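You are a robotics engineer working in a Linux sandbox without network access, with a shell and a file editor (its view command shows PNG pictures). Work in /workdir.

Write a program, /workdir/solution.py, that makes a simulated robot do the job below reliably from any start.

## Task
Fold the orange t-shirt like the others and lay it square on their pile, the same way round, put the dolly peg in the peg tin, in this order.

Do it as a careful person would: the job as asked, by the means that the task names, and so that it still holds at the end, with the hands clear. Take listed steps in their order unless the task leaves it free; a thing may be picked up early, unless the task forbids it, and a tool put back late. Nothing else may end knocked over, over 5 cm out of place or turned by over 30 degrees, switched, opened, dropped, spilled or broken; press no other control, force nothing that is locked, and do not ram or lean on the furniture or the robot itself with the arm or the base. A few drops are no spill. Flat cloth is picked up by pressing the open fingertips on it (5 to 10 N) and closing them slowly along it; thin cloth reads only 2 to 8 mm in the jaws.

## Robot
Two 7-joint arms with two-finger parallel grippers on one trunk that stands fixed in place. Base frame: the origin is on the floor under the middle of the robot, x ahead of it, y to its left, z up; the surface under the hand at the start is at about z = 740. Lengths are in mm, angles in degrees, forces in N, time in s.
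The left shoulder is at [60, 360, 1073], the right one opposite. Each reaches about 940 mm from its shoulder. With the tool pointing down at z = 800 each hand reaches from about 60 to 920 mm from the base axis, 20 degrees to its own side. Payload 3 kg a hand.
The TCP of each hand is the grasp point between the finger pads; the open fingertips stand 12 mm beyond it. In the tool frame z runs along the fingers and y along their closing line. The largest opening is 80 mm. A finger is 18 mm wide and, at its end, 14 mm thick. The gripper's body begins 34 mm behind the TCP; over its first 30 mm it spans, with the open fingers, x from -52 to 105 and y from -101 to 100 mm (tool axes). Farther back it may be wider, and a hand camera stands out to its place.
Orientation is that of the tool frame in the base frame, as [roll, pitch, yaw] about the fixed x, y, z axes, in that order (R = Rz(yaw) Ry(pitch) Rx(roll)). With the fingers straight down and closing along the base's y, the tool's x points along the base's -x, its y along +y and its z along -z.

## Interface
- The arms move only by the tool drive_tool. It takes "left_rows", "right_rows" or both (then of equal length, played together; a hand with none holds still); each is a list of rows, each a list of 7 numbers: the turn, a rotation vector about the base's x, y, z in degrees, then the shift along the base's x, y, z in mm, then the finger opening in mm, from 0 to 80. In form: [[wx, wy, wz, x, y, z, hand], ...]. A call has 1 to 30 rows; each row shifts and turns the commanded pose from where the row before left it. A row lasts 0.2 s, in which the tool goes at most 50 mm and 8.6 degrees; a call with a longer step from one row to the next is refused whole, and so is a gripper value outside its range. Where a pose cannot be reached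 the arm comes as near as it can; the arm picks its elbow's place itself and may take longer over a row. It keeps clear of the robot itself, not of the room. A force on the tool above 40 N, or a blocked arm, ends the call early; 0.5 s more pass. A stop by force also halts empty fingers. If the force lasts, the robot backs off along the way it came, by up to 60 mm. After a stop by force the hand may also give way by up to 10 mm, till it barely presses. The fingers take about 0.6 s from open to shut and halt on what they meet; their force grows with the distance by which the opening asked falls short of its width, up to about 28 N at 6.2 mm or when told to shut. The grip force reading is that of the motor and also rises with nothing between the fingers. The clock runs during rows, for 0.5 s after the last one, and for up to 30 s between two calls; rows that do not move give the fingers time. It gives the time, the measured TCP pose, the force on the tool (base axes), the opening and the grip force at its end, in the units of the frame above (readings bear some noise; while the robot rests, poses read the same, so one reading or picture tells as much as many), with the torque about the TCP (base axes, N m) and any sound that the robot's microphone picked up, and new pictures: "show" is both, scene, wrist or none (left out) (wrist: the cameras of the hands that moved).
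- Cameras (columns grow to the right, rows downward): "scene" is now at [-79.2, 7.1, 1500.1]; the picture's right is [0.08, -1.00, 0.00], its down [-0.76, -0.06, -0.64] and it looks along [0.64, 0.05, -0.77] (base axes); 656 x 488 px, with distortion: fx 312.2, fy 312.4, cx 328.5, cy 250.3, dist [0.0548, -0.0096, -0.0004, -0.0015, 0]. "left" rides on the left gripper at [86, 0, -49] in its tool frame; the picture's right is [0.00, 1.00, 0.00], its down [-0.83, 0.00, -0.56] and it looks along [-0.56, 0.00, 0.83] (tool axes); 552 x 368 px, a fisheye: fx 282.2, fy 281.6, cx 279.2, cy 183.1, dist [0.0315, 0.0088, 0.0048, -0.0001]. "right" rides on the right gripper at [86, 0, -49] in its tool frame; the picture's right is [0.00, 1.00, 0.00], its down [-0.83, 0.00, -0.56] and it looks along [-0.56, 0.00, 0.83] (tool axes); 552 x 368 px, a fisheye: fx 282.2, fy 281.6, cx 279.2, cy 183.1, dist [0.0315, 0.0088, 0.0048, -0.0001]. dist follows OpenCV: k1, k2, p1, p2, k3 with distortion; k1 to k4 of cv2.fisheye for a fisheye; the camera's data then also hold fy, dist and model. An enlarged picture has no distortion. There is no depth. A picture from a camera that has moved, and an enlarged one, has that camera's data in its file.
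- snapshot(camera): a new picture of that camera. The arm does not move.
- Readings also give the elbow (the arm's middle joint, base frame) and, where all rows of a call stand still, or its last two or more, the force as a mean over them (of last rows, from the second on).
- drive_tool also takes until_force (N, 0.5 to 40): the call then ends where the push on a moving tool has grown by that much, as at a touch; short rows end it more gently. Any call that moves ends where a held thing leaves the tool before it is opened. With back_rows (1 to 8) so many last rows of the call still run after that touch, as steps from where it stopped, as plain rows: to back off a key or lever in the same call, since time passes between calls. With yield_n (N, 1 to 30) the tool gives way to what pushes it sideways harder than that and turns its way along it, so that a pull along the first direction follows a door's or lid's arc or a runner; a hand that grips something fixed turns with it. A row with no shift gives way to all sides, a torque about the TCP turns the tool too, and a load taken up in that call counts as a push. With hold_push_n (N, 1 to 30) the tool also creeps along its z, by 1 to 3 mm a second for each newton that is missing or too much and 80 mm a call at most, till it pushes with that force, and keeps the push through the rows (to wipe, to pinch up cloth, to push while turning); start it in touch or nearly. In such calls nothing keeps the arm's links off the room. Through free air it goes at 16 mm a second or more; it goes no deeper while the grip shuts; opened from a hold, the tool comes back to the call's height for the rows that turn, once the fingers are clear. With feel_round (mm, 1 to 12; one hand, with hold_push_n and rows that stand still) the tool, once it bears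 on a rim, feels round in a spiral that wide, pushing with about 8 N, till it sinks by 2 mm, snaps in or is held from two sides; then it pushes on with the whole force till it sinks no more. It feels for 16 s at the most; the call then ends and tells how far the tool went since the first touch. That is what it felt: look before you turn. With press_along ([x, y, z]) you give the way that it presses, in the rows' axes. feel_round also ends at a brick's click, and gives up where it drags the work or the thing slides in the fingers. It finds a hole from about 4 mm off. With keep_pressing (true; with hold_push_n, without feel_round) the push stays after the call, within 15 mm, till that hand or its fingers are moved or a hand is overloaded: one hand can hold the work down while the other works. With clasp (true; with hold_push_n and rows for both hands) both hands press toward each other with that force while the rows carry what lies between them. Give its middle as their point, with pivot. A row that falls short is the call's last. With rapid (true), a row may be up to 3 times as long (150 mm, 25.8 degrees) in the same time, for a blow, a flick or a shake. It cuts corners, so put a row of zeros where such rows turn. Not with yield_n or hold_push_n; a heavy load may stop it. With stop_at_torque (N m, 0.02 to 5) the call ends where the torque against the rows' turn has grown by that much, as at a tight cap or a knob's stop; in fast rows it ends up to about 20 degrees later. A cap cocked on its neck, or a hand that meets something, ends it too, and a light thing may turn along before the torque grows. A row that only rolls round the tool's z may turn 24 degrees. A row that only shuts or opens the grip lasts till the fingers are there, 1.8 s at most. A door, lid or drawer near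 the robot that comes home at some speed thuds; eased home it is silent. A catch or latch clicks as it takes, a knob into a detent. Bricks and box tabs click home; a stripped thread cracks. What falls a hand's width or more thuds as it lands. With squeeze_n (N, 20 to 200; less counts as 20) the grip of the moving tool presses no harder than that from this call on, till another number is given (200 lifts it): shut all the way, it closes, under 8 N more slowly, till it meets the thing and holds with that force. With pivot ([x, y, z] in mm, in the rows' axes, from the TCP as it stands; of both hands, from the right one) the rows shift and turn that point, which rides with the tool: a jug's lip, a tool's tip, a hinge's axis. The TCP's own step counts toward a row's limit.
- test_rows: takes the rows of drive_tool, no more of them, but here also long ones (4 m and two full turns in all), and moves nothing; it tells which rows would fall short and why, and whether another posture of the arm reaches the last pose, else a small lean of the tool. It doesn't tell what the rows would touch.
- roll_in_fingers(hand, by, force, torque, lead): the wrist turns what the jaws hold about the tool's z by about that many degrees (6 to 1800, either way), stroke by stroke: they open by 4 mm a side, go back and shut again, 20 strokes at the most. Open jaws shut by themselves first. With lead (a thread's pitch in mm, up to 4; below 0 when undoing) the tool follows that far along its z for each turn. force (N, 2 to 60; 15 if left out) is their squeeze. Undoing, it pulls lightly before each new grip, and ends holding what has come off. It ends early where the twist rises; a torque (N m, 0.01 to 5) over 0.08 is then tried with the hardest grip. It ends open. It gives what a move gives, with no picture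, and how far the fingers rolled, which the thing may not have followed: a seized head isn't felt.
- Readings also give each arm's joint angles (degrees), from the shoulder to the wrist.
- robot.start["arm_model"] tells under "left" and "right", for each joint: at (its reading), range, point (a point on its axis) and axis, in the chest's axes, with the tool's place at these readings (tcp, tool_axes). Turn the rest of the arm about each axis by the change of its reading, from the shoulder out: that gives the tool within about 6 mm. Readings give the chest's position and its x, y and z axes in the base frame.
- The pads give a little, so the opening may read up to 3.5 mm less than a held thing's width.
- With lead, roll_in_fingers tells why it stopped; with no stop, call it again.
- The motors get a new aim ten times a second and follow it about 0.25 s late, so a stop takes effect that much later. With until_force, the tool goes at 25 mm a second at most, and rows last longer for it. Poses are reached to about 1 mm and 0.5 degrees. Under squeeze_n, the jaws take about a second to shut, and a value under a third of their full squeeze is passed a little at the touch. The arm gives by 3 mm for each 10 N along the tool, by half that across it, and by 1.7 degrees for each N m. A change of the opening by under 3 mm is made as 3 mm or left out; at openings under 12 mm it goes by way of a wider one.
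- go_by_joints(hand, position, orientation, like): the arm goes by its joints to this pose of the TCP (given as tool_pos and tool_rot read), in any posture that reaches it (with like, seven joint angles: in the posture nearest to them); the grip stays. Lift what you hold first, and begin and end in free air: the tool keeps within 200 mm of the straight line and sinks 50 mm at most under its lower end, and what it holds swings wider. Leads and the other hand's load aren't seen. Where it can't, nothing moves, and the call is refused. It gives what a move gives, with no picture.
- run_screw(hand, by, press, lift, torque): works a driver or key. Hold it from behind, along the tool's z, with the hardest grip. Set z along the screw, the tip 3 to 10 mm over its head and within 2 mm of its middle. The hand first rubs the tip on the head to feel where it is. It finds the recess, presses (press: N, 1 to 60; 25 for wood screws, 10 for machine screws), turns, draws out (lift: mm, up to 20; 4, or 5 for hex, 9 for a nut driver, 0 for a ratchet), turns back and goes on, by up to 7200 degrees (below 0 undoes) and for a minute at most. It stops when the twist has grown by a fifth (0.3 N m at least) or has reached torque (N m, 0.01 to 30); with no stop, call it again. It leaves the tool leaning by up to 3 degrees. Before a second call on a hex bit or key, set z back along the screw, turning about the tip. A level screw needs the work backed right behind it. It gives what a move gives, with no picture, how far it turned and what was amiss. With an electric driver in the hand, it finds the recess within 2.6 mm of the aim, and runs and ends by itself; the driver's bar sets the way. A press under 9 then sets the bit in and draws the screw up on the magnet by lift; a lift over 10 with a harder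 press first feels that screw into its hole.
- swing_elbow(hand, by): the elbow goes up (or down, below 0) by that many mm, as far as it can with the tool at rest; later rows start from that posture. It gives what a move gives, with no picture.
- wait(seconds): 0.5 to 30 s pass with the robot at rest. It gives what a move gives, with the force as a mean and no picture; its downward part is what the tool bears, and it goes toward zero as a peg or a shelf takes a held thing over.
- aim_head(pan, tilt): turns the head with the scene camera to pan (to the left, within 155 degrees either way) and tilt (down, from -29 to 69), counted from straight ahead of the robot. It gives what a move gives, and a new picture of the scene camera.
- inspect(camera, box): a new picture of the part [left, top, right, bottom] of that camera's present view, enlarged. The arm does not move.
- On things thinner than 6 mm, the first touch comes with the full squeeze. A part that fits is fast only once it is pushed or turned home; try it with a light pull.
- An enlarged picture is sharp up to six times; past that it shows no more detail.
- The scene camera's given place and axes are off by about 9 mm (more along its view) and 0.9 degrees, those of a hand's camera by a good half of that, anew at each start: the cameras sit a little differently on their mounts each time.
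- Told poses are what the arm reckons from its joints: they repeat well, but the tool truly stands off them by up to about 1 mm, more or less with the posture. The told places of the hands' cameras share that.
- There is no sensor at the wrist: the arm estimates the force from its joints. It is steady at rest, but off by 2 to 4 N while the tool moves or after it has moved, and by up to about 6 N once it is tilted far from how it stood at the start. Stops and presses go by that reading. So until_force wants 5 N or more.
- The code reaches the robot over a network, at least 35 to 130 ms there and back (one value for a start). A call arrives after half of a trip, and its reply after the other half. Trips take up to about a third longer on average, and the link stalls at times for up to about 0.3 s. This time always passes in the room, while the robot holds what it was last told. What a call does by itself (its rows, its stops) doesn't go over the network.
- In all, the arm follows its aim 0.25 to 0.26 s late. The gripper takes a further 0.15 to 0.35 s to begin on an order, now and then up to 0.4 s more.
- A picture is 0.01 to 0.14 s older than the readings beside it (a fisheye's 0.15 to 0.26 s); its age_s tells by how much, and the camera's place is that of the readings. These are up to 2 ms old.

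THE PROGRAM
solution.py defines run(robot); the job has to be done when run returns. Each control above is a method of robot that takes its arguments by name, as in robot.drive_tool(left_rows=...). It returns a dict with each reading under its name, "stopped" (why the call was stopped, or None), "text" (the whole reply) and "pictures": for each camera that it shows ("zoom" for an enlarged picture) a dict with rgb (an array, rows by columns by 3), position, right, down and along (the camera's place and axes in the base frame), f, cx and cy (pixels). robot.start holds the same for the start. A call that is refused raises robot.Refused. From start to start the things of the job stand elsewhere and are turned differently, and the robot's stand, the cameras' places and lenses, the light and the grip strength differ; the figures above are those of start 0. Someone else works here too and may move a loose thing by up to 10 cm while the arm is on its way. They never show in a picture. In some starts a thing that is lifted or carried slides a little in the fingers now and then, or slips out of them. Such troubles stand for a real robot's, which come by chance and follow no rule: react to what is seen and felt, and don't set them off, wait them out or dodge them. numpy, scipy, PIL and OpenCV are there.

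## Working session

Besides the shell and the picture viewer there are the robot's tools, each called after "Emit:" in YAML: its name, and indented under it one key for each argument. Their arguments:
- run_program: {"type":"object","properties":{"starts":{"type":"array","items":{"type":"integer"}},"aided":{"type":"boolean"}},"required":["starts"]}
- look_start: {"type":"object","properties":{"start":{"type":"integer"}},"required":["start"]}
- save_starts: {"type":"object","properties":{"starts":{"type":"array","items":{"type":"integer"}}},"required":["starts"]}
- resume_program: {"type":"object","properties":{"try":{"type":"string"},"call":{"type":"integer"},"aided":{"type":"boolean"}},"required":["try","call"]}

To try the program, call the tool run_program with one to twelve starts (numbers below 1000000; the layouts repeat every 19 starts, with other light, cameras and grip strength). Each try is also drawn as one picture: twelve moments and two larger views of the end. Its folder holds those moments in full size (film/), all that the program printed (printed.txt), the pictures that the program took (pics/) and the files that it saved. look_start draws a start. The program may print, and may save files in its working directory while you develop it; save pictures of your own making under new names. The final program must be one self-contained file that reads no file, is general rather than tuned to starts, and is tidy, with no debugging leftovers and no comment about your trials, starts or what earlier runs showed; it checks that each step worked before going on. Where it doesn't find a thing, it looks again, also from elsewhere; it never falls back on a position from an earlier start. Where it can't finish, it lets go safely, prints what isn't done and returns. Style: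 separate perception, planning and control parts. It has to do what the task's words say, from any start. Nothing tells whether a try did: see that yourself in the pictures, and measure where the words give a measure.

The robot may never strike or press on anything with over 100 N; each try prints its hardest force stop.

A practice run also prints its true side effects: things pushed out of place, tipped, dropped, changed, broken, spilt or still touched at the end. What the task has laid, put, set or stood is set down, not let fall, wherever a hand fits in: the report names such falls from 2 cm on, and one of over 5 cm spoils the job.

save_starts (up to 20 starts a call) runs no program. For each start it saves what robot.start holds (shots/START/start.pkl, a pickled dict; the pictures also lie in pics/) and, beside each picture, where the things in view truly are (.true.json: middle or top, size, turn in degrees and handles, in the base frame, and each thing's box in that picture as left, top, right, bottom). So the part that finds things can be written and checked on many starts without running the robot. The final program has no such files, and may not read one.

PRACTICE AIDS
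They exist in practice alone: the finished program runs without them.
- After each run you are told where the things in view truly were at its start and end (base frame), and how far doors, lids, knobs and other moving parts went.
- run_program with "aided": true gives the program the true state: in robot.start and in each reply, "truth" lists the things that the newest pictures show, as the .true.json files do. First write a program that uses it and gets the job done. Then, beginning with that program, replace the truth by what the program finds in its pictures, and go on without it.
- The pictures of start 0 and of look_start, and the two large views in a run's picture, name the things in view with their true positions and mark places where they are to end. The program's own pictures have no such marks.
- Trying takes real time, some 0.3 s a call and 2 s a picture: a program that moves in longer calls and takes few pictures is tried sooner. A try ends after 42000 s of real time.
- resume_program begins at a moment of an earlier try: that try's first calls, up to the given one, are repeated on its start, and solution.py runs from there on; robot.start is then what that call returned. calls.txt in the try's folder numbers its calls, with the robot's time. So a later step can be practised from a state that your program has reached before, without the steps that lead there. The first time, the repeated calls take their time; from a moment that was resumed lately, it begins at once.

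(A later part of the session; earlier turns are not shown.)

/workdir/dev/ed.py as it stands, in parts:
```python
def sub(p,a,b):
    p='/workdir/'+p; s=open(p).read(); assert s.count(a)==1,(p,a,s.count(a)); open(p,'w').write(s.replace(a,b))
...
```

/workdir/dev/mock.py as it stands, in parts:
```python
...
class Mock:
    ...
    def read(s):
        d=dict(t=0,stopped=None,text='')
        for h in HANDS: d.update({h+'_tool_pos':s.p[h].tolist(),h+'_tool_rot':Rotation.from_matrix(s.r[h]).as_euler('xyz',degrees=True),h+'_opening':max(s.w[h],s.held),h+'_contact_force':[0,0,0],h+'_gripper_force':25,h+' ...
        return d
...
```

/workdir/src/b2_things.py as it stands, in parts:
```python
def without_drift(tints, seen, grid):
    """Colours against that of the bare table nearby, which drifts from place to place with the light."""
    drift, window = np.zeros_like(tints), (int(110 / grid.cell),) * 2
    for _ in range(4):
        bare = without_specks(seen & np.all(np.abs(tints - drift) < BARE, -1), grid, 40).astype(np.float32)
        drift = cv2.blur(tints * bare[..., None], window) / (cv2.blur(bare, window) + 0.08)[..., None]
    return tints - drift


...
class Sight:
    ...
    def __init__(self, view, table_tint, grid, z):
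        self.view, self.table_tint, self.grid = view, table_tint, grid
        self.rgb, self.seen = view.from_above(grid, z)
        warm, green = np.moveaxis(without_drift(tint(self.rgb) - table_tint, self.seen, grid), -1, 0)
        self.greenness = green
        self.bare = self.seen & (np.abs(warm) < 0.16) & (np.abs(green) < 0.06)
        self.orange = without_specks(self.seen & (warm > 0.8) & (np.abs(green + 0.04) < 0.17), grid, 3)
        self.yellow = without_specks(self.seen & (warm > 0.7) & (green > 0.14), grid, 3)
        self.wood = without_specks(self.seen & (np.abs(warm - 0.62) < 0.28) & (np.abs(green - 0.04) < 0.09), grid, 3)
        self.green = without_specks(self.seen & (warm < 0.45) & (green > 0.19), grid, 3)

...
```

```bash
cd /workdir && cat src/d1_arms.py src/e1_unfold.py
```

```text
# ======================================================================================
# Control
# ======================================================================================

class Arms:
    """Moves the hands through poses and works their fingers."""

    def __init__(self, robot):
        self.robot, self.reading = robot, robot.start
        self.jaws = dict.fromkeys(HANDS, OPEN)

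    def pose(self, hand):
        point = np.array(self.reading[hand + '_tool_pos'], float)
        axes = Rotation.from_euler('xyz', self.reading[hand + '_tool_rot'], degrees=True).as_matrix()
        up = -axes[:, 2]
        pose = make_pose(point, point[2], 0.0, unit(heading(up)) * heading((up[2], length(up[:2]))))
        pose[3] = within_wrist(hand, point, -heading(tool_axes(pose).T @ axes[:, 0]))
        return pose

    def opening(self, hand):
        return self.reading[hand + '_opening']

    def holds(self, hand):
        return self.jaws[hand] == 0 and self.opening(hand) > 0.6

    def drive(self, steps, **options):
        """Play each hand's steps (turn, shift and opening); a stop that was not asked for is a setback."""
        for first in range(0, len(next(iter(steps.values()))), 30):
            rows = {hand + '_rows': np.array(steps[hand][first:first + 30], float).tolist() for hand in steps}
            try:
                self.reading = self.robot.drive_tool(**rows, **options)
            except self.robot.Refused as refusal:
                raise Setback(f'a move was refused: {refusal}') from refusal
            if self.reading['stopped']:
                if 'until_force' in options:
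                    return
                raise Setback(self.reading['stopped'])

    def follow(self, ways, step=45.0, rest=0, **options):
        """Move the hands together, each through its list of poses."""
        now = {hand: self.pose(hand) for hand in ways}
        steps = {hand: [] for hand in ways}
        for goals in zip(*ways.values()):
            changes = {hand: goal - now[hand] for hand, goal in zip(ways, goals)}
            count = 1 + int(max(max(length(d[:3]) / step, length(d[3:]) / 7.0) for d in changes.values()))
            for hand, _ in itertools.product(ways, range(count)):
                then = now[hand] + changes[hand] / count
                turn = Rotation.from_matrix(tool_axes(then) @ tool_axes(now[hand]).T).as_rotvec(degrees=True)
                steps[hand].append([*turn, *(then - now[hand])[:3], self.jaws[hand]])
                now[hand] = then
        self.drive({hand: steps[hand] + [[0.0] * 6 + [self.jaws[hand]]] * rest for hand in ways}, **options)

    def are_at(self, goals, tolerance):
        return all(length((self.pose(hand) - goal)[:3]) < tolerance for hand, goal in goals.items())

    def carry(self, ways, **options):
        """Follow the ways to their ends with something in each hand, and see that it is still there."""
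        for _ in range(4):
            ways = {hand: [eased(hand, pose) for pose in way] for hand, way in ways.items()}
            self.follow(ways, **options)
            if not all(map(self.holds, ways)):
                raise Setback('what was held has slipped out of the fingers')
            if 'until_force' in options or self.are_at({hand: way[-1] for hand, way in ways.items()}, 15.0):
                return
            ways = plan_going_on(ways, {hand: self.pose(hand) for hand in HANDS})
        raise Setback('a hand does not get to its place')

    def rise(self, hands, z):
        poses = {hand: eased(hand, at_height(self.pose(hand), z)) for hand in hands if self.pose(hand)[2] < z - 10}
        if len(poses) == 2:
            poses = parted(poses, 70.0, shift=10.0)
        if poses:
            self.follow({hand: [pose] for hand, pose in poses.items()})

    def swing(self, hand, pose):
        """Take a hand through free air by its joints, which also brings its elbow back up."""
        angles = Rotation.from_matrix(tool_axes(pose)).as_euler('xyz', degrees=True)
        try:
            self.reading = self.robot.go_by_joints(hand=hand, position=pose[:3].tolist(), orientation=angles.tolist(),
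                                                   like=[float(angle) for angle in posture(hand, pose)[0]])
        except self.robot.Refused:
            self.follow({hand: [eased(hand, between) for between in np.linspace(self.pose(hand), pose, 6)]})
        if self.reading['stopped']:
            raise Setback(self.reading['stopped'])

    def travel(self, goals, **options):
        """Bring empty hands to poses, over all that stands on the table; an idle hand makes way."""
        places = {hand: PARKING[hand] for hand in HANDS if not self.holds(hand)}
        places.update(goals)
        above = {hand: eased(hand, at_height(pose, max(pose[2], TRAVEL_Z))) for hand, pose in places.items()
                 if length(at_height(pose - self.pose(hand), 0)) > 60}
        if len(above) == 2:
            above = parted(above, 70.0, shift=10.0)
        self.rise(above, TRAVEL_Z)
        self.rise(places, HOP_Z)
        for hand in sorted(above, key=lambda hand: -arm_gap({hand: above[hand], OTHER[hand]: self.pose(OTHER[hand])})):
            self.swing(hand, above[hand])
        if goals:
            self.follow({hand: [eased(hand, at_height(goal, max(goal[2], z))) for z in (HOP_Z, min(goal[2] + 18, HOP_Z), 0)]
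                         for hand, goal in goals.items()}, **options)
        for _ in range(3):
            if self.are_at(goals, 12.0):
                return
            self.follow({hand: [goal] for hand, goal in goals.items()}, **options)
        raise Setback('a hand does not get to its place')

    def pinch(self, pinches, thickness=0.0):
        """Press the open fingers on the cloth and shut them along it."""
        self.jaws.update({hand: pinch.width for hand, pinch in pinches.items()})
        self.travel({hand: at_height(pinch.pose, pinch.pose[2] + 6 + thickness) for hand, pinch in pinches.items()})
        self.jaws.update(dict.fromkeys(pinches, 0.0))
        self.drive({hand: [[0.0] * 6 + [pinch.width]] * int(4 + thickness / 3)
                    + [[0, 0, 0, *pinch.slide / 5, 0, pinch.width * left / 5] for left in (4, 3, 2, 1, 0)]
                    + [[0.0] * 7] for hand, pinch in pinches.items()}, hold_push_n=7)
        if max(map(self.opening, pinches)) > 4:
            self.drive({hand: [[0.0] * 7] * 2 for hand in pinches}, hold_push_n=7)

    def pinch_both(self, plans, thickness=0.0):
        """Try pairs of pinches till both hands hold the cloth."""
        for pinches in plans:
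            self.pinch({hand: pinch for hand, pinch in pinches.items() if not self.holds(hand)}, thickness=thickness)
            if all(map(self.holds, HANDS)):
                return
        raise Setback('the shirt could not be pinched with both hands')

    def release(self, directions, width=28.0):
        """Open the fingers a little and draw them off the cloth, each hand in its direction."""
        self.jaws.update(dict.fromkeys(directions, width))
        self.drive({hand: [[0.0] * 6 + [width]] for hand in directions})
        self.follow({hand: [eased(hand, self.pose(hand) + make_pose(on * unit(direction), up, 0.0))
                            for on, up in ((12, 4), (24, 24), (24, 68))] for hand, direction in directions.items()})


class Eyes:
    """Takes pictures with the hands' cameras."""

    # Camera places from which the two hands survey the table: x, y to the hand's side, height, yaw, lean.
    SURVEY = ((330, 280, 400, 40, 0), (430, 300, 480, 0, 24), (500, 500, 520, 90, 24),
              (640, 420, 420, 130, 12), (600, 290, 580, 175, 24))

    def __init__(self, arms):
        self.arms = arms
        self.mounts, self.table_tints = {}, {}

    def survey(self):
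        """Look over the whole table from several places; this also tells how the cameras sit."""
        shots = {hand: [] for hand in HANDS}
        self.arms.jaws = dict.fromkeys(HANDS, OPEN)
        for x, y, height, yaw, lean in self.SURVEY:
            self.arms.travel({hand: camera_pose((x, y * side), height, -yaw * side, lean)
                              for hand, side in SIDE.items()}, rest=2, show='wrist')
            for hand in HANDS:
                shots[hand].append((self.arms.reading['pictures'][hand], self.arms.pose(hand)))
        sights = []
        for hand in HANDS:
            self.mounts[hand] = find_mount(shots[hand])
            views = [View(picture, pose, self.mounts[hand]) for picture, pose in shots[hand]]
            if hand not in self.table_tints:
                self.table_tints[hand] = find_table_tint(views)
            sights += [Sight(view, self.table_tints[hand], TableMap.GRID, TABLE) for view in views]
        return TableMap(sights)

    def look(self, hand, point, radius, z, height=520.0):
        """An enlarged picture of the surroundings of a point, taken from above and laid on the level z."""
        self.arms.jaws[hand] = OPEN
        self.arms.travel({hand: plan_look(hand, point, height, self.arms.pose(hand)[3])})
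        return self.glance(hand, point, radius, z)

    def glance(self, hand, point, radius, z):
        """The same from where the hand is."""
        pose, mount = self.arms.pose(hand), self.mounts[hand]
        picture = self.arms.robot.inspect(camera=hand, box=picture_box(pose, point, radius))['pictures']['zoom']
        grid = Grid(point - 1.2 * radius, point + 1.2 * radius, 1.0)
        return Sight(View(picture, pose, mount), self.table_tints[hand], grid, z)


class Bench:
    """What all steps share: the robot, the map of the table and the lane where there is room to work."""

    def __init__(self, robot):
        self.arms = Arms(robot)
        self.eyes = Eyes(self.arms)
        self.table = self.eyes.survey()
        self.lane = plan_lane(self.table)

    @contextmanager
    def trying(self):
        """After a setback within this block the hands are emptied and the job goes on below it."""
        try:
            yield
        except Setback as setback:
            print(f'Setback: {setback}')
            self.let_go()

    def let_go(self):
        """Set down in the lane whatever the hands hold, and lift them off."""
        arms = self.arms
        poses = {hand: arms.pose(hand) for hand in HANDS if arms.holds(hand)}
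        if poses:
            middle = np.mean(list(poses.values()), 0)
            shift = self.lane.to_table((300, 0)) - middle[:2]
            if middle[2] > TABLE + 45:
                with suppress(Setback):
                    arms.travel({})
                with suppress(Setback):
                    arms.carry({hand: [make_pose(pose[:2] + share * shift, z, pose[3], pose[4:])
                                       for share, z in ((0, max(pose[2], HOP_Z)), (1, HOP_Z), (1, TABLE + 38))]
                                for hand, pose in poses.items()})
            with suppress(Setback):
                arms.release(dict.fromkeys(poses, self.lane.angle), width=50.0)
        arms.jaws = dict.fromkeys(HANDS, 50.0)


class Spreading:
    """Takes the shirt out of its heap and lays it flat and face down along the lane."""

    HOLD_Z = TABLE + 480.0

    def __init__(self, bench):
        self.bench, self.arms, self.eyes, self.table = bench, bench.arms, bench.eyes, bench.table
        self.finder = LieFinder()

    @property
    def lane(self):
        return self.bench.lane

    def open_up(self, heap):
        self.fetch(heap)
        self.hang_by_far_ends(self.look(), away_from(self.lane.to_table((400, 40))))

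    def run(self):
        """Gives the spread cloth and its frame, which runs from the collar to the hem."""
        layings = 0
        for turn, allowed in enumerate(np.linspace(0.06, 0.085, 12)):
            with self.bench.trying():
                cloth = self.look()
                lie, misfit = self.finder.fit(cloth, creased=False)
                if misfit < allowed and not cloth.print_shows and abs(wrap(lie.angle + 180 - self.lane.angle)) < 20:
                    collar = collar_of(cloth, lie)[0].origin
                    return cloth, Frame(collar, heading((lie.x, lie.y) - collar))
                if misfit > 0.06:
                    creased = self.finder.fit(cloth, creased=True)
                    lie, misfit = creased if creased[1] < misfit - 0.015 else (lie, misfit)
                known, layings = misfit < 0.2, layings + 1
                if not (known and layings <= 3 and self.lay_again(cloth, lie)):
                    layings = 0
                    self.hang_by_far_ends(cloth, near_cuffs(*cuffs_of(cloth, lie)) if known and turn % 5 < 4
                                          else away_from(cloth.middle + 600 * unit(90 - 100 * turn)))
        raise Setback('the shirt does not come to lie flat')

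    def look(self):
        """The shirt in the lane; if it lies elsewhere it is fetched first."""
        middle = self.lane.to_table((SHIRT_LENGTH / 2, 0))
        for _ in range(3):
            sight = self.eyes.look('right', middle, 330, TABLE + 5)
            self.table.update(sight)
            self.bench.lane = plan_lane(self.table)
            with suppress(Setback):
                cloth = Cloth(sight)
                if length(cloth.middle - middle) < 200:
                    return cloth
            self.fetch(self.eyes.survey().find_shirt())
        raise Setback('the shirt does not come to lie in the lane')

    def lay_again(self, cloth, lie):
        """Lift the shirt by its shoulders or its hem and lay it on its front, with its collar toward the robot."""
        for holds, away in ((shoulder_holds, False), (hem_holds, True)):
            for left, right in holds(cloth, lie):
                turn = wrap(heading(left.point - right.point) - 90 - self.lane.angle)
                plans = abs(turn) < 110 and plan_two_pinches((left, right), self.table, swivel=45)
                if plans:
                    self.arms.pinch_both(plans)
                    self.lay(away)
                    return True
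        return False

    def fetch(self, point):
        """Lift the heap by its top, or flat cloth by a pinch, and draw it out along the lane."""
        hand = 'left' if point[1] + self.lane.to_table((200, 0))[1] > 0 else 'right'
        for attempt in range(4):
            cloth = Cloth(self.eyes.look(hand, point, 200, TABLE + 50, height=400))
            point = cloth.middle if attempt == 0 else cloth.innermost()
            pose = eased(hand, make_pose(point, TABLE + 56, 0.0))
            if attempt < 2:
                self.arms.jaws[hand] = 40.0
                self.arms.travel({hand: pose})
                self.arms.jaws[hand] = 0.0
                self.arms.follow({hand: [pose]}, rest=1)
            else:
                self.arms.pinch({hand: Pinch(at_height(pose, TABLE + 12), np.zeros(2), 50.0, 0.0)}, thickness=45)
            if self.arms.holds(hand):
                break
        first, last = (make_pose(self.lane.to_table((along, 40)), TABLE + z, self.lane.angle - 90)
                       for along, z in ((-20, 440), (380, 55)))
        self.arms.carry({hand: [at_height(pose, TABLE + 440), first]}, rest=2)
        self.arms.carry({hand: plan_drawing(first, last)})
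        self.arms.release({hand: self.lane.angle}, width=60.0)

    def take_tip(self, hand, cloth, cost):
        for tip in cloth.tips(cost)[:4]:
            for depth in (28, 40):
                pinch = plan_pinch(hand, tip, depth, self.table, self.arms.pose(hand)[3], swivel=90)
                if pinch:
                    self.arms.pinch({hand: pinch}, thickness=2)
                    if self.arms.holds(hand):
                        return
        raise Setback('no tip of the shirt could be pinched')

    def hang_by_far_ends(self, cloth, cost):
        """Hang the shirt from a tip in the right hand, draw it out, take its other end with the left and lay it."""
        self.take_tip('right', cloth, cost)
        pose = self.arms.pose('right')
        first, last = plan_drawing_out(self.lane, pose[3])
        self.arms.carry({'right': [at_height(pose, TABLE + 200), first]}, rest=3)
        self.arms.carry({'right': plan_drawing(first, last)})
        cloth = Cloth(self.eyes.look('left', self.lane.to_table((220, 90)), 240, TABLE + 8, height=420))
        self.take_tip('left', cloth, away_from(last[:2]))
        self.lay(away=True)

    def stretch(self, along):
        """Lift the shirt with both hands and pull it taut between them; gives the pair of poses at that span."""
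        poses = {hand: self.arms.pose(hand) for hand in HANDS}
        across = (poses['left'] - poses['right'])[:2]
        turn = wrap(self.lane.angle + 90 - heading(across))
        pair = Pair(self.lane, {hand: poses[hand][3] + turn for hand in HANDS}, max(length(across) - 15, 190.0))
        lifted, held = pair.at(max(along, 140), TABLE + 270), pair.at(along, self.HOLD_Z)
        self.arms.carry({hand: [at_height(poses[hand], poses[hand][2] + 70), lifted[hand], held[hand]]
                         for hand in HANDS})
        self.arms.carry({hand: [pose] for hand, pose in pair._replace(span=520).at(along, self.HOLD_Z).items()},
                        step=6, until_force=5)
        return pair._replace(span=length((self.arms.pose('left') - self.arms.pose('right'))[:2]) - 18)

    def lay(self, away):
        """Lay the shirt down with both hands while going away from the robot or toward it."""
        first, last = plan_laying_away(self.stretch(40), self.table) if away else plan_laying_toward(self.stretch(250))
        self.arms.carry({hand: plan_drawing(first[hand], plan_letting_go(hand, last[hand], self.table))
                         for hand in HANDS})
        self.arms.release(dict.fromkeys(HANDS, self.lane.angle + (0 if away else 180)))
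```

```bash
cd /workdir && cat src/e2_fold.py; cat dev/t7.py dev/t8.py dev/hook.py dev/mk.sh; cat /tmp/p.py
```

```text
class Folding:
    """Folds the spread shirt to the size of those on the pile: both sides onto its back, then in half."""

    def __init__(self, bench, pile):
        self.bench, self.arms, self.eyes, self.table = bench, bench.arms, bench.eyes, bench.table
        self.pile = pile

    def run(self, cloth, frame):
        """Gives the frame of the folded shirt, with x toward its collar."""
        strip = self.fold_sides(cloth, frame)
        if np.any(np.abs(strip.size - (SHIRT_LENGTH, self.pile.size[1])) > 30) or strip.fullness < 0.82:
            raise Setback("the shirt's sides are not folded in straight")
        self.halve(strip)
        return Frame(strip.frame.to_table((strip.size[0] / 3, 0)), strip.frame.angle)

    def fold_sides(self, cloth, frame):
        half_width, flat = self.pile.size[1] / 2, frame.from_table(cloth.outline)
        for side, other_half in ((1, HEM[1] - 4), (-1, half_width - 1)):
            for _ in range(4):
                skew = side * (other_half - reach_out(cloth.outline, frame, 370, -side))
                frame = Frame(frame.origin, frame.angle + heading((370, skew)))
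                flap = plan_flap(cloth.outline, frame, side, half_width, flat)
                if not flap:
                    break
                with self.bench.trying():
                    self.turn_over(flap)
                cloth = Cloth(self.eyes.look('right', frame.to_table((SHIRT_LENGTH / 2, 0)), 280, TABLE + 8))
                collar, miss = find_collar(cloth.outline, frame)
                if miss > 8:
                    raise Setback('the shirt has been dragged out of shape')
                frame = Frame(collar.origin, frame.angle)
        return Slab(cloth.outline, frame.angle)

    def turn_over(self, flap):
        for depth in FLAP_DEPTH + np.array([0, 8, 16]):
            yaws = {hand: self.arms.pose(hand)[3] for hand in HANDS}
            hand, pinch, last = plan_flap_hand(flap, depth, self.table, yaws)
            self.arms.pinch({hand: pinch}, thickness=2)
            if self.arms.holds(hand):
                self.arms.carry({hand: plan_arch(self.arms.pose(hand), last, flap.arch)})
                self.arms.release({hand: flap.edge.inward}, width=25.0)
                return
        raise Setback('a side of the shirt could not be pinched')

    def halve(self, strip):
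        """Carry the shoulders over to the hem with both hands."""
        self.arms.pinch_both(plan_two_pinches(shoulder_edges(strip), self.table, swivel=0, tilt=4.0), thickness=3)
        self.arms.carry(plan_halving(strip, {hand: self.arms.pose(hand) for hand in HANDS}, self.table))
        self.arms.release(dict.fromkeys(HANDS, strip.frame.angle), width=25.0)


class Stacking:
    """Slides the folded shirt beside the pile, draws it up onto the pile by its edge and squares it there."""

    GAP, ALL_LAYERS = 100.0, 5.8

    def __init__(self, bench):
        self.bench, self.arms, self.eyes, self.table = bench, bench.arms, bench.eyes, bench.table
        point = self.table.find_pile()
        self.hand = 'left' if point[1] > 0 else 'right'
        self.pile = self.look_at_pile(point)

    def look_at_pile(self, point):
        sight = self.eyes.look(self.hand, point, 230, PILE_TOP - 4, height=440)
        return Slab(find_blob(sight.green, sight.grid, (25e3, 7e4), 'the pile of shirts')).collar_first()

    def look_at_shirt(self, frame, floor):
        """The folded shirt near a frame, which has to be as neat as the others."""
        cloth = Cloth(self.eyes.look(self.hand, frame.origin, 200, floor + 14, height=440))
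        shirt = Slab(cloth.outline, frame.angle)
        faults = faults_of_fold(cloth, shirt, self.pile)
        if faults:
            raise Setback('the shirt is not folded neatly: ' + ', '.join(faults))
        return shirt

    def run(self, frame):
        shirt = self.look_at_shirt(frame, TABLE)
        self.pile = pile = self.look_at_pile(self.pile.frame.origin)
        side = np.sign(pile.frame.from_table(shirt.frame.origin)[1])
        beside = Frame(pile.frame.to_table((0, side * (pile.size[1] + self.GAP))), pile.frame.angle)
        for depth in (44, 54, 62):
            shirt = self.align(shirt, beside, TABLE, (8, 25, 4))
            if self.draw_up(shirt, side, depth):
                break
            shirt = self.look_at_shirt(shirt.frame, TABLE)
        else:
            raise Setback('the folded shirt could not be pinched through all its layers')
        shirt = self.align(self.look_at_shirt(pile.frame, PILE_TOP), pile.frame, PILE_TOP, (7, 7, 3))
        if edge_offset(shirt, pile) > 22:
            raise Setback('the shirt does not lie square on the pile')

    def align(self, shirt, goal, floor, tolerance):
        """Slide the shirt till it lies within a tolerance along, across and in angle."""
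        for _ in range(3):
            off = [*goal.from_table(shirt.frame.origin), wrap(shirt.frame.angle - goal.angle)]
            if np.all(np.abs(off) < tolerance):
                break
            shirt = self.look_at_shirt(self.slide(shirt.frame, goal, floor), floor)
        return shirt

    def slide(self, now, goal, floor):
        """Press the open fingers on the folded shirt and push it over a floor; gives where it should then lie."""
        hand, turn = self.hand, np.clip(wrap(goal.angle - now.angle), -100, 100)
        then = Frame(goal.origin, now.angle + turn)
        first, last = (frame.to_table((-12, 0)) for frame in (now, then))
        middle = (yaw_middle(hand, first) + yaw_middle(hand, last) - turn) / 2
        yaw = middle + wrap(now.angle + 90 - middle, 180)
        self.arms.jaws[hand] = OPEN
        self.arms.travel({hand: eased(hand, make_pose(first, floor + 26, yaw))})
        self.arms.drive({hand: [[0.0] * 6 + [OPEN]] * 8}, hold_push_n=8)
        self.arms.follow({hand: [make_pose(last, min(self.arms.pose(hand)[2], floor + 21), yaw + turn)]},
                         step=20, rest=1, hold_push_n=8)
        return then

    def draw_up(self, shirt, side, depth):
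        """Pinch the side that faces the pile and, if all layers are in the fingers, draw the shirt onto the pile."""
        hand, frame = self.hand, shirt.frame
        spot = frame.to_table((-14, -side * (reach_out(shirt.outline, frame, -14, -side) - depth)))
        closing = frame.angle + 90 * side
        flip = min((-90, 90), key=lambda flip: abs(wrap(closing + flip - yaw_middle(hand, spot))))
        self.arms.pinch({hand: make_pinch(hand, spot, closing, flip, 0, width=depth + 16.0, tilt=7.5)}, thickness=6)
        whole = self.arms.opening(hand) > self.ALL_LAYERS
        if whole:
            self.arms.carry({hand: plan_drawing_up(self.arms.pose(hand), frame, self.pile.frame, side)}, step=30)
        self.arms.release({hand: closing + 180}, width=40.0)
        return whole


class PegPutting:
    """Puts the dolly peg in its tin."""

    def __init__(self, bench):
        self.bench, self.arms, self.eyes, self.table = bench, bench.arms, bench.eyes, bench.table

    def run(self):
        for attempt in range(4):
            with self.bench.trying():
                if attempt:
                    self.table = self.eyes.survey()
                self.work(self.table.find_peg(), self.table.find_tin())
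                return
        raise Setback('the dolly peg is not in its tin')

    def work(self, peg_place, tin_place):
        """Move the peg till it is seen lying in the tin."""
        for _ in range(6):
            tin, peg = self.look_at_tin(tin_place), self.look_at_peg(peg_place)
            if lies_in(peg, tin):
                return
            hand, take, put = plan_peg_move(peg, tin.frame, self.table)
            with self.bench.trying():
                self.take(hand, take)
                self.bring(hand, take, put, tin)
            peg_place, tin_place = self.arms.pose(hand)[:2], tin.frame.origin
        raise Setback('the dolly peg does not come to lie in its tin')

    def look(self, point, z):
        sight = self.eyes.look('left' if point[1] > 0 else 'right', point, 190, z, height=380)
        self.table.update(sight)
        return sight

    def look_at_tin(self, point):
        sight = self.look(point, TIN_RIM)
        return Slab(find_blob(sight.yellow, sight.grid, (6e3, 4e4), 'the peg tin'))

    def look_at_peg(self, point):
        sight = self.look(point, TABLE + PEG_WIDTH / 2)
        masks = [sight.wood & (sight.greenness < limit) for limit in (0.13, 0.10, 0.08)]
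        peg = find_peg(masks, sight.bare | sight.yellow, sight.grid)
        self.table.leave_out(peg.to_table([(-70, -28), (70, -28), (70, 28), (-70, 28)]))
        return peg

    def take(self, hand, pose):
        self.arms.jaws[hand] = PEG_OPENING
        self.arms.travel({hand: at_height(pose, pose[2] + 34)})
        self.arms.follow({hand: [pose]}, step=6, until_force=8)
        self.arms.jaws[hand] = 0.0
        self.arms.drive({hand: [[0.0] * 7]})
        if abs(self.arms.opening(hand) - PEG_WIDTH) > 7:
            self.open_and_rise(hand)
            raise Setback('the fingers have missed the peg')

    def bring(self, hand, first, last, tin):
        """Carry the peg to a pose and set it down; if that is in the tin and the tin has gone, carry it back."""
        self.arms.carry({hand: plan_peg_way(first, last, self.table)})
        if length(last[:2] - tin.frame.origin) < 30:
            if not is_in_place(tin, self.eyes.glance(hand, tin.frame.origin, 130, TIN_RIM)):
                first, last = last, first
                self.arms.carry({hand: plan_peg_way(first, last, self.table)})
        self.arms.follow({hand: [last]}, step=6, until_force=6)
        self.open_and_rise(hand)

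    def open_and_rise(self, hand):
        self.arms.jaws[hand] = PEG_WIDTH + 14
        self.arms.drive({hand: [[0, 0, 0, 0, 0, up, self.arms.jaws[hand]] for up in (0, 0, 20, 45)]})


def put_shirt_on_pile(bench):
    """Spread, fold and stack the shirt; whenever the outcome is not neat, begin again from where it lies."""
    stacking, spreading = Stacking(bench), Spreading(bench)
    with bench.trying():
        spreading.open_up(bench.table.find_shirt())
    for _ in range(V['attempts']):
        with bench.trying():
            stacking.run(Folding(bench, stacking.pile).run(*spreading.run()))
            return
    raise Setback('the orange shirt does not lie neatly folded on the pile')


def run(robot):
    try:
        bench = Bench(robot)
    except Setback as setback:
        print(f'Not done: neither the shirt nor the peg, because {setback}')
        return
    for step in (put_shirt_on_pile, lambda bench: PegPutting(bench).run()):
        try:
            step(bench)
        except Setback as setback:
            bench.let_go()
            print(f'Not done: {setback}')
    with suppress(Setback):
        bench.arms.travel({})
def run(robot):
    k = int(abs(robot.start['pictures']['scene']['position'][0]) * 10 + abs(robot.start['pictures']['scene']['position'][1]) * 10) % 2
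    V.update(lax=True, up=UPS['BC'[k]]); log('VARIANT', 'BC'[k])
    _run(Spy(robot))
def plan_squaring(shirt, model, pile):
    options = []
    for diagonal in unit(pile.angle + np.arange(45, 360, 90)).T:
        want, have = (outline[np.argsort(outline @ diagonal)[-15:]].mean(0)
                      for outline in (pile.to_table(model.frame.from_table(model.outline)), shirt.outline))
        options.append(((want - have) @ diagonal, have - 36 * diagonal, want - 30 * diagonal))
    log('  CORNERS', R([o[0] for o in options]))
    return max(options, key=lambda option: option[0])
def run(robot):
    V.update(lax=True, up=UPS[UP])
    b = resumed(robot); K = Stacking(b); pile = K.pile; A = b.arms; hand = K.hand
    model = K.look_at_shirt(Frame(pile.frame.to_table((0, 280)), pile.frame.angle), TABLE)
    A.robot.aim_head(pan=-35, tilt=52)
    carry = A.carry; shots = []
    def stepwise(ways, **o):
        for p in ways[hand]:
            carry({hand: [p]}, **o)
            shots.append(cv2.resize(A.robot.inspect(camera='scene', box=[230, 170, 430, 300])['pictures']['zoom']['rgb'], (400, 260)))
        while len(shots) < 8: shots.append(shots[0] * 0)
        cv2.imwrite('steps.jpg', np.vstack([np.hstack(shots[:4]), np.hstack(shots[4:8])])[..., ::-1])
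    A.carry = stepwise
    K.draw_up(model, 1, 44)
    for i in range(4):
        shirt = K.look_at_shirt(pile.frame, PILE_TOP)
        lack, first, last = plan_squaring(shirt, model, pile.frame)
        if lack < 5 or i == 3: break
        draw([first, last], (0, 255, 0))
        A.jaws[hand] = 20.
        yaw = yaw_middle(hand, first) + wrap(heading(last - first) - yaw_middle(hand, first), 180)
        A.travel({hand: eased(hand, make_pose(first, PILE_TOP + 28, yaw))})
        A.drive({hand: [[0.0] * 6 + [20.]] * 6}, hold_push_n=6)
        A.follow({hand: [A.pose(hand) + make_pose(last - first, 0, 0)]}, step=8, rest=1, hold_push_n=6)
UP='E'
# ---- dev hooks
import pickle, time, traceback
LOG = open('log.txt', 'w'); T0 = time.time(); PICS = []
np.set_printoptions(precision=1, suppress=True, linewidth=200)
def log(*a):
    print(*a, file=LOG, flush=True)
def R(x):
    return np.round(np.asarray(x, float)).astype(int).tolist()
_drive = Arms.drive
def drive(self, steps, **o):
    try:
        _drive(self, steps, **o)
    finally:
        r = self.reading
        who = [f.name for f in traceback.extract_stack()[-7:-1] if f.name not in ('follow', 'run', '<module>', 'wrapped')][-3:]
        log('t=%.0f/%.0f' % (r['t'], time.time() - T0), '.'.join(who), *['%s%s f%s w%.1f g%.0f' % (h[0], R(self.pose(h)), R(r[h + '_contact_force']), r[h + '_opening'], r[h + '_gripper_force']) for h in steps], (r['stopped'] or '')[:110])
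Arms.drive = drive
_follow = Arms.follow
def follow(self, ways, **o):
    _follow(self, ways, **o)
    for h, w in ways.items():
        e = self.pose(h) - w[-1]
        if np.abs(e).max() > 8 and 'until_force' not in o: log('  SHORT', h, R(e), R(self.reading[h + '_joint angles']), 'gap %.0f' % arm_gap({h: self.pose(h) for h in HANDS}), [l[:200] for l in self.reading['text'].split(chr(10)) if 'short' in l or 'row' in l][:1])
Arms.follow = follow
class Spy:
    def __init__(self, robot): self._r = robot; self.truth = None; self.n = 0
    def __getattr__(self, k):
        f = getattr(self._r, k)
        if k in ('start', 'Refused'): return f
        def wrapped(**kw):
            try: r = f(**kw); self.n += 1
            except self._r.Refused as e: log('  REFUSED', k, str(e)[:250]); raise
            if k == 'inspect': self.truth = r.get('truth')
            return r
        return wrapped
def flush():
    if PICS:
        s, im = PICS[-1]
        cv2.imwrite('o%02d.jpg' % len(PICS), im.transpose(1, 0, 2)[::-1, ::-1, ::-1])
def draw(points, colour, closed=True):
    s, im = PICS[-1]
    if len(points): cv2.polylines(im, [np.round(s.grid.cells(points)).astype(np.int32)], closed, colour, 2)
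    flush()
_look = Eyes.glance
def look(self, hand, point, radius, z, **k):
    s = _look(self, hand, point, radius, z, **k)
    if PICS: PICS[-1] = None
    PICS.append((s, s.rgb.copy())); flush()
    t = [t for t in self.arms.robot.truth or [] if 'orange' in t['name']]
    pickle.dump(dict(view=vars(s.view), tint=s.table_tint, point=point, radius=radius, z=z, truth=self.arms.robot.truth), open('o%02d.pkl' % len(PICS), 'wb'))
    log('LOOK', len(PICS), 'call', self.arms.robot.n, *([R(t[0]['own_corners']), R(t[0]['neck']), t[0]['lies_open'], t[0]['top_z']] if t else []))
    if t:
        for p, c in zip(t[0]['own_corners'] + [t[0]['neck']], ((0, 0, 255), (0, 255, 255), (255, 0, 255), (255, 255, 255), (0, 0, 0))):
            draw(np.array(p[:2]) + 5 * unit(np.arange(0, 360, 45)).T, c)
    return s
Eyes.glance = look
_fit = LieFinder.fit
def fit(self, cloth, creased):
    lie, m = _fit(self, cloth, creased)
    log('  FIT', creased, np.array(lie), '%.2f %.2f misfit %.3f' % (lie.scale_x, lie.scale_y, m), 'area', cloth.area, 'print', cloth.print_shows)
    if creased or m < .15:
        for l in lie.layers(SHIRT): draw(l, (255, 255, 0) if creased else (255, 255, 255))
    return lie, m
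LieFinder.fit = fit
_pinch = Arms.pinch
def pinch(self, pinches, **k):
    for p in pinches.values():
        d = p.slide / length(p.slide) * p.width / 2
        draw([p.pose[:2] - d, p.pose[:2] + d], (0, 255, 0))
    _pinch(self, pinches, **k)
Arms.pinch = pinch
_survey = Eyes.survey
def survey(self):
    t = _survey(self)
    log('MOUNTS', {h: np.round(m, 3).tolist() for h, m in self.mounts.items()}, {h: np.round(m.astype(float), 3).tolist() for h, m in self.table_tints.items()})
    pickle.dump([(vars(s.view), s.table_tint) for s in t.sights], open('survey.pkl', 'wb'))
    return t
Eyes.survey = survey
_lane = plan_lane
def plan_lane(table):
    l = _lane(table); log('  LANE', R(l.origin), l.angle)
    im = np.dstack([table.top * 120, table.things * 255, table.GRID.fill(l.to_table(SHIRT * (-1, 1) + (435, 0))) * 255]).astype(np.uint8)
    cv2.imwrite('map.png', im.transpose(1, 0, 2)[::-1, ::-1])
    return l
def print(*a, file=None, **k):
    import builtins
    builtins.print(*a, file=file, **k)
    if file is None: log('PRINT', *a)
def resumed(robot):
    """A bench rebuilt from the saved calibration whose hand positions match best."""
    import base64, zlib
    b = Bench.__new__(Bench); b.arms = arms = Arms(Spy(robot)); b.eyes = Eyes(arms)
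    arms.jaws = {h: 0.0 if arms.opening(h) < 15 else arms.opening(h) if arms.opening(h) < 75 else OPEN for h in HANDS}
    b.table = t = b.eyes.survey()
    t._set_things(t.things & (depth_inside(~ndimage.binary_fill_holes(t.agreed('orange', 0.3)), t.GRID) > 20), t.low)
    b.lane = plan_lane(t)
    return b
_slab = Slab.__init__
def slab(self, outline, about=None):
    _slab(self, outline, about)
    log('  SLAB', R(self.frame.origin), '%.1f' % self.frame.angle, R(self.size), '%.3f' % self.fullness)
    if PICS: draw(self.frame.to_table(self.size / 2 * np.array([(1, 1), (1, -1), (-1, -1), (-1, 1)])), (255, 255, 255))
Slab.__init__ = slab
_flap = plan_flap
def plan_flap(cloth, frame, side, half, flat):
    f = _flap(cloth, frame, side, half, flat)
    draw(frame.to_table([(0, half * side), (430, half * side)]), (0, 255, 255))
    if f: draw(f.target + 3 * unit(np.arange(0, 360, 45)).T, (0, 255, 0))
    log('  SIDES', R(frame.origin), '%.1f' % frame.angle, [R([reach_out(cloth, frame, s, d) for s in (40, 120, 200, 300, 380)]) for d in (1, -1)], f and (R(frame.from_table(f.edge.point)), R(frame.from_table(f.target))))
    return f
UPS = dict(A=lambda way: ((way + 10, 28), (way - 5, 68), (130, 68), (90, 58), (12, 58), (0, 30)),
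           B=lambda way: ((way + 10, 28), (way + 15, 100), (110, 100), (60, 80), (12, 58), (0, 30)),
           C=lambda way: ((way + 10, 28), (way + 25, 130), (115, 130), (60, 95), (12, 58), (0, 30)))
UPS['D'] = lambda way: ((way + 10, 28), (way + 15, 95), (115, 95), (75, 48), (50, 28), (0, 27))
UPS['E'] = lambda way: ((way - 5, 0), (way - 60, 0), (way - 75, 78), (125, 78), (90, 52), (12, 52), (0, 30))
V = dict(attempts=1, up=UPS['A'])
_swing = Arms.swing
def swing(self, hand, pose):
    _swing(self, hand, pose)
    j = np.array(self.reading[hand + '_joint angles']); e = self.pose(hand) - pose
    if np.abs(j - posture(hand, pose)[0]).max() > SWING_LOG or np.abs(e).max() > 4: log('  SWING', hand, 't=%.0f' % self.reading['t'], R(pose), R(e), R(j), R(j - posture(hand, pose)[0]))
Arms.swing = swing
SWING_LOG = 35
_collar = find_collar
def find_collar(outline, rough):
    f, m = _collar(outline, rough); log('  COLLAR', R(f.origin), R(f.angle), '%.1f' % m)
    draw(f.to_table(COLLAR), (0, 255, 255), False)
    return f, m

_faults = faults_of_fold
def faults_of_fold(cloth, slab, pile):
    f = _faults(cloth, slab, pile); c, m = slab.collar()
    log('  FOLD', R(slab.size), 'full %.3f bulge %.0f collar %.1f y%.0f creased %.3f' % (slab.fullness, slab.bulge(), m, slab.frame.from_table(c.origin)[1], creased_share(cloth, slab)),
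        'off', R(pile.frame.from_table(slab.frame.origin)), '%.1f' % wrap(slab.frame.angle - pile.frame.angle), 'edge %.0f' % edge_offset(slab, pile), f)
    return [] if V.get('lax') and slab.fullness > 0.75 else f
def marked(cls, name, before, after):
    g = getattr(cls, name)
    def f(*a, **k):
        if before: log(before)
        r = g(*a, **k)
        if after: log(after)
        return r
    setattr(cls, name, f)
marked(Folding, 'fold_sides', None, 'STRIP'); marked(Stacking, 'run', None, 'STACKED'); marked(PegPutting, 'run', 'PEG', 'PEGDONE')
_run = run
cd /workdir; cat src/*.py dev/hook.py $1 > solution.py; python -m py_compile solution.py; date
exec(open('/workdir/dev/mock.py').read())
import builtins,re
P=builtins.print
ds=[os.path.basename(os.path.dirname(d)) for d in sorted(glob.glob('/workdir/runs/03[01]_*/survey.pkl')+glob.glob('/workdir/runs/029_*/survey.pkl'))]
new=without_drift; ims=[]
for d in ds:
    without_drift=lambda t,s,g:t; a=table_of(d); without_drift=new; t=table_of(d)
    im=np.dstack([a.agreed('bare',.3)*200,t.agreed('bare',.3)*200,t.agreed('wood',.3)*255+0]).astype(np.uint8)
    im=cv2.resize(im.transpose(1,0,2)[::-1,::-1][50:],None,fx=.45,fy=.45,interpolation=cv2.INTER_AREA).copy()
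    try: r=str(R(t.find_peg()))
    except Setback: r='NONE'
    cv2.putText(im,d[9:]+r,(2,12),0,.45,(255,255,255),1); ims.append(im)
while len(ims)%5: ims.append(ims[0]*0)
cv2.imwrite('/workdir/pics/a.png',np.vstack([np.hstack(ims[i:i+5]) for i in range(0,len(ims),5)]))
for d in ds:
    L=open(f'/workdir/runs/{d}/log.txt').read().split('\n')
    for i,l in enumerate(L):
        if l.startswith('LOOK') and 'bring.carry' in L[i-1]:
            n=int(l.split()[1]); s=sight_of(d,n-2); tin=Slab(find_blob(s.yellow,s.grid,(6e3,4e4),'')); s=sight_of(d,n)
            beyond=(np.abs(tin.frame.from_table(s.grid.points[s.yellow])) - tin.size / 2).max(-1)
            P(d[9:],n,(beyond<0).sum(),(beyond>6).sum(),(beyond>12).sum(),end=' | ')
a=cv2.imread('/workdir/pics/a.png'); b=cv2.imread('/workdir/runs/031_start226/o23.jpg'); b=cv2.resize(b,(128,128)); a[-128:,-128:]=b; cv2.imwrite('/workdir/pics/a.png',a)
```

```bash
cd /workdir && cat dev/ed.py dev/mock.py && python - <<'E'
exec(open('dev/ed.py').read())
sub('src/b2_things.py','def without_drift(','BARE = (0.16, 0.06)\n\n\ndef without_drift(')
sub('src/b2_things.py','self.bare = self.seen & (np.abs(warm) < 0.16) & (np.abs(green) < 0.06)','self.bare = self.seen & (np.abs(warm) < BARE[0]) & (np.abs(green) < BARE[1])')
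E
time python /tmp/p.py
```

```text
def sub(p,a,b):
    p='/workdir/'+p; s=open(p).read(); assert s.count(a)==1,(p,a,s.count(a)); open(p,'w').write(s.replace(a,b))
def between(p,a,b,new):
    p='/workdir/'+p; s=open(p).read(); i=s.index(a); j=s.index(b,i) if b else len(s); open(p,'w').write(s[:i]+new+s[j:])
import os,sys,glob,pickle
os.makedirs('/tmp/mock',exist_ok=True); os.chdir('/tmp/mock')
exec(''.join(open(f).read() for f in sorted(glob.glob('/workdir/src/*.py'))+['/workdir/dev/hook.py']))
def view(d):
    v=View.__new__(View); v.__dict__.update(d); return v
def table_of(d):
    return TableMap([Sight(view(v),t,TableMap.GRID,TABLE) for v,t in pickle.load(open('/workdir/runs/'+d+'/survey.pkl','rb'))])
def sight_of(d,n,z=None):
    o=pickle.load(open('/workdir/runs/%s/o%02d.pkl'%(d,n),'rb')); p,r=o['point'],o['radius']
    s=Sight(view(o['view']),o['tint'],Grid(p-1.2*r,p+1.2*r,1.),z or o['z']); s.truth=o['truth']
    PICS.append((s,s.rgb.copy())); return s
class Mock:
    class Refused(Exception): pass
    def __init__(s):
        s.p={h:PARKING[h][:3].copy() for h in HANDS}; s.r={h:tool_axes(PARKING[h]) for h in HANDS}; s.w=dict.fromkeys(HANDS,80.); s.start=s.read()
    def read(s):
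        d=dict(t=0,stopped=None,text='')
        for h in HANDS: d.update({h+'_tool_pos':s.p[h].tolist(),h+'_tool_rot':Rotation.from_matrix(s.r[h]).as_euler('xyz',degrees=True),h+'_opening':max(s.w[h],s.held),h+'_contact_force':[0,0,0],h+'_gripper_force':25,h+'_joint angles':[0]*7})
        return d
    held=2.4
    def drive_tool(s,**k):
        for h in HANDS:
            for row in k.get(h+'_rows',[]):
                assert length(row[:3])<=8.6 and length(row[3:6])<=50,row
                s.p[h]=s.p[h]+row[3:6]; s.r[h]=Rotation.from_rotvec(row[:3],degrees=True).as_matrix()@s.r[h]; s.w[h]=row[6]
                if 'until_force' in k: break
        return s.read()
    def go_by_joints(s,hand,position,orientation,like):
        s.p[hand]=np.array(position); s.r[hand]=Rotation.from_euler('xyz',orientation,degrees=True).as_matrix(); return s.read()
SWING_LOG=1e9
class MockEyes:
    def __init__(s,d,ns): s.d,s.ns=d,list(ns)
    def look(s,*a,**k):
        if not s.ns: raise StopIteration
        return sight_of(s.d,s.ns.pop(0))
191 22 6469 0 0 | 192 37 6630 0 0 | 194 28 5498 0 0 | 195 19 5593 131 0 | 197 19 7361 0 0 | 201 23 5328 0 0 | 202 19 7475 0 0 | 205 22 7465 0 0 | 212 13 7411 108 23 | 213 15 6087 0 0 | 214 20 5627 0 0 | 215 20 6044 0 0 | 217 22 7356 0 0 | 222 20 6413 0 0 | 223 23 5502 0 0 | 225 13 6505 0 0 | 226 23 9095 195 0 | 227 25 5799 0 0 | 
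real	1m2.600s
user	0m59.621s
sys	0m3.798s
```

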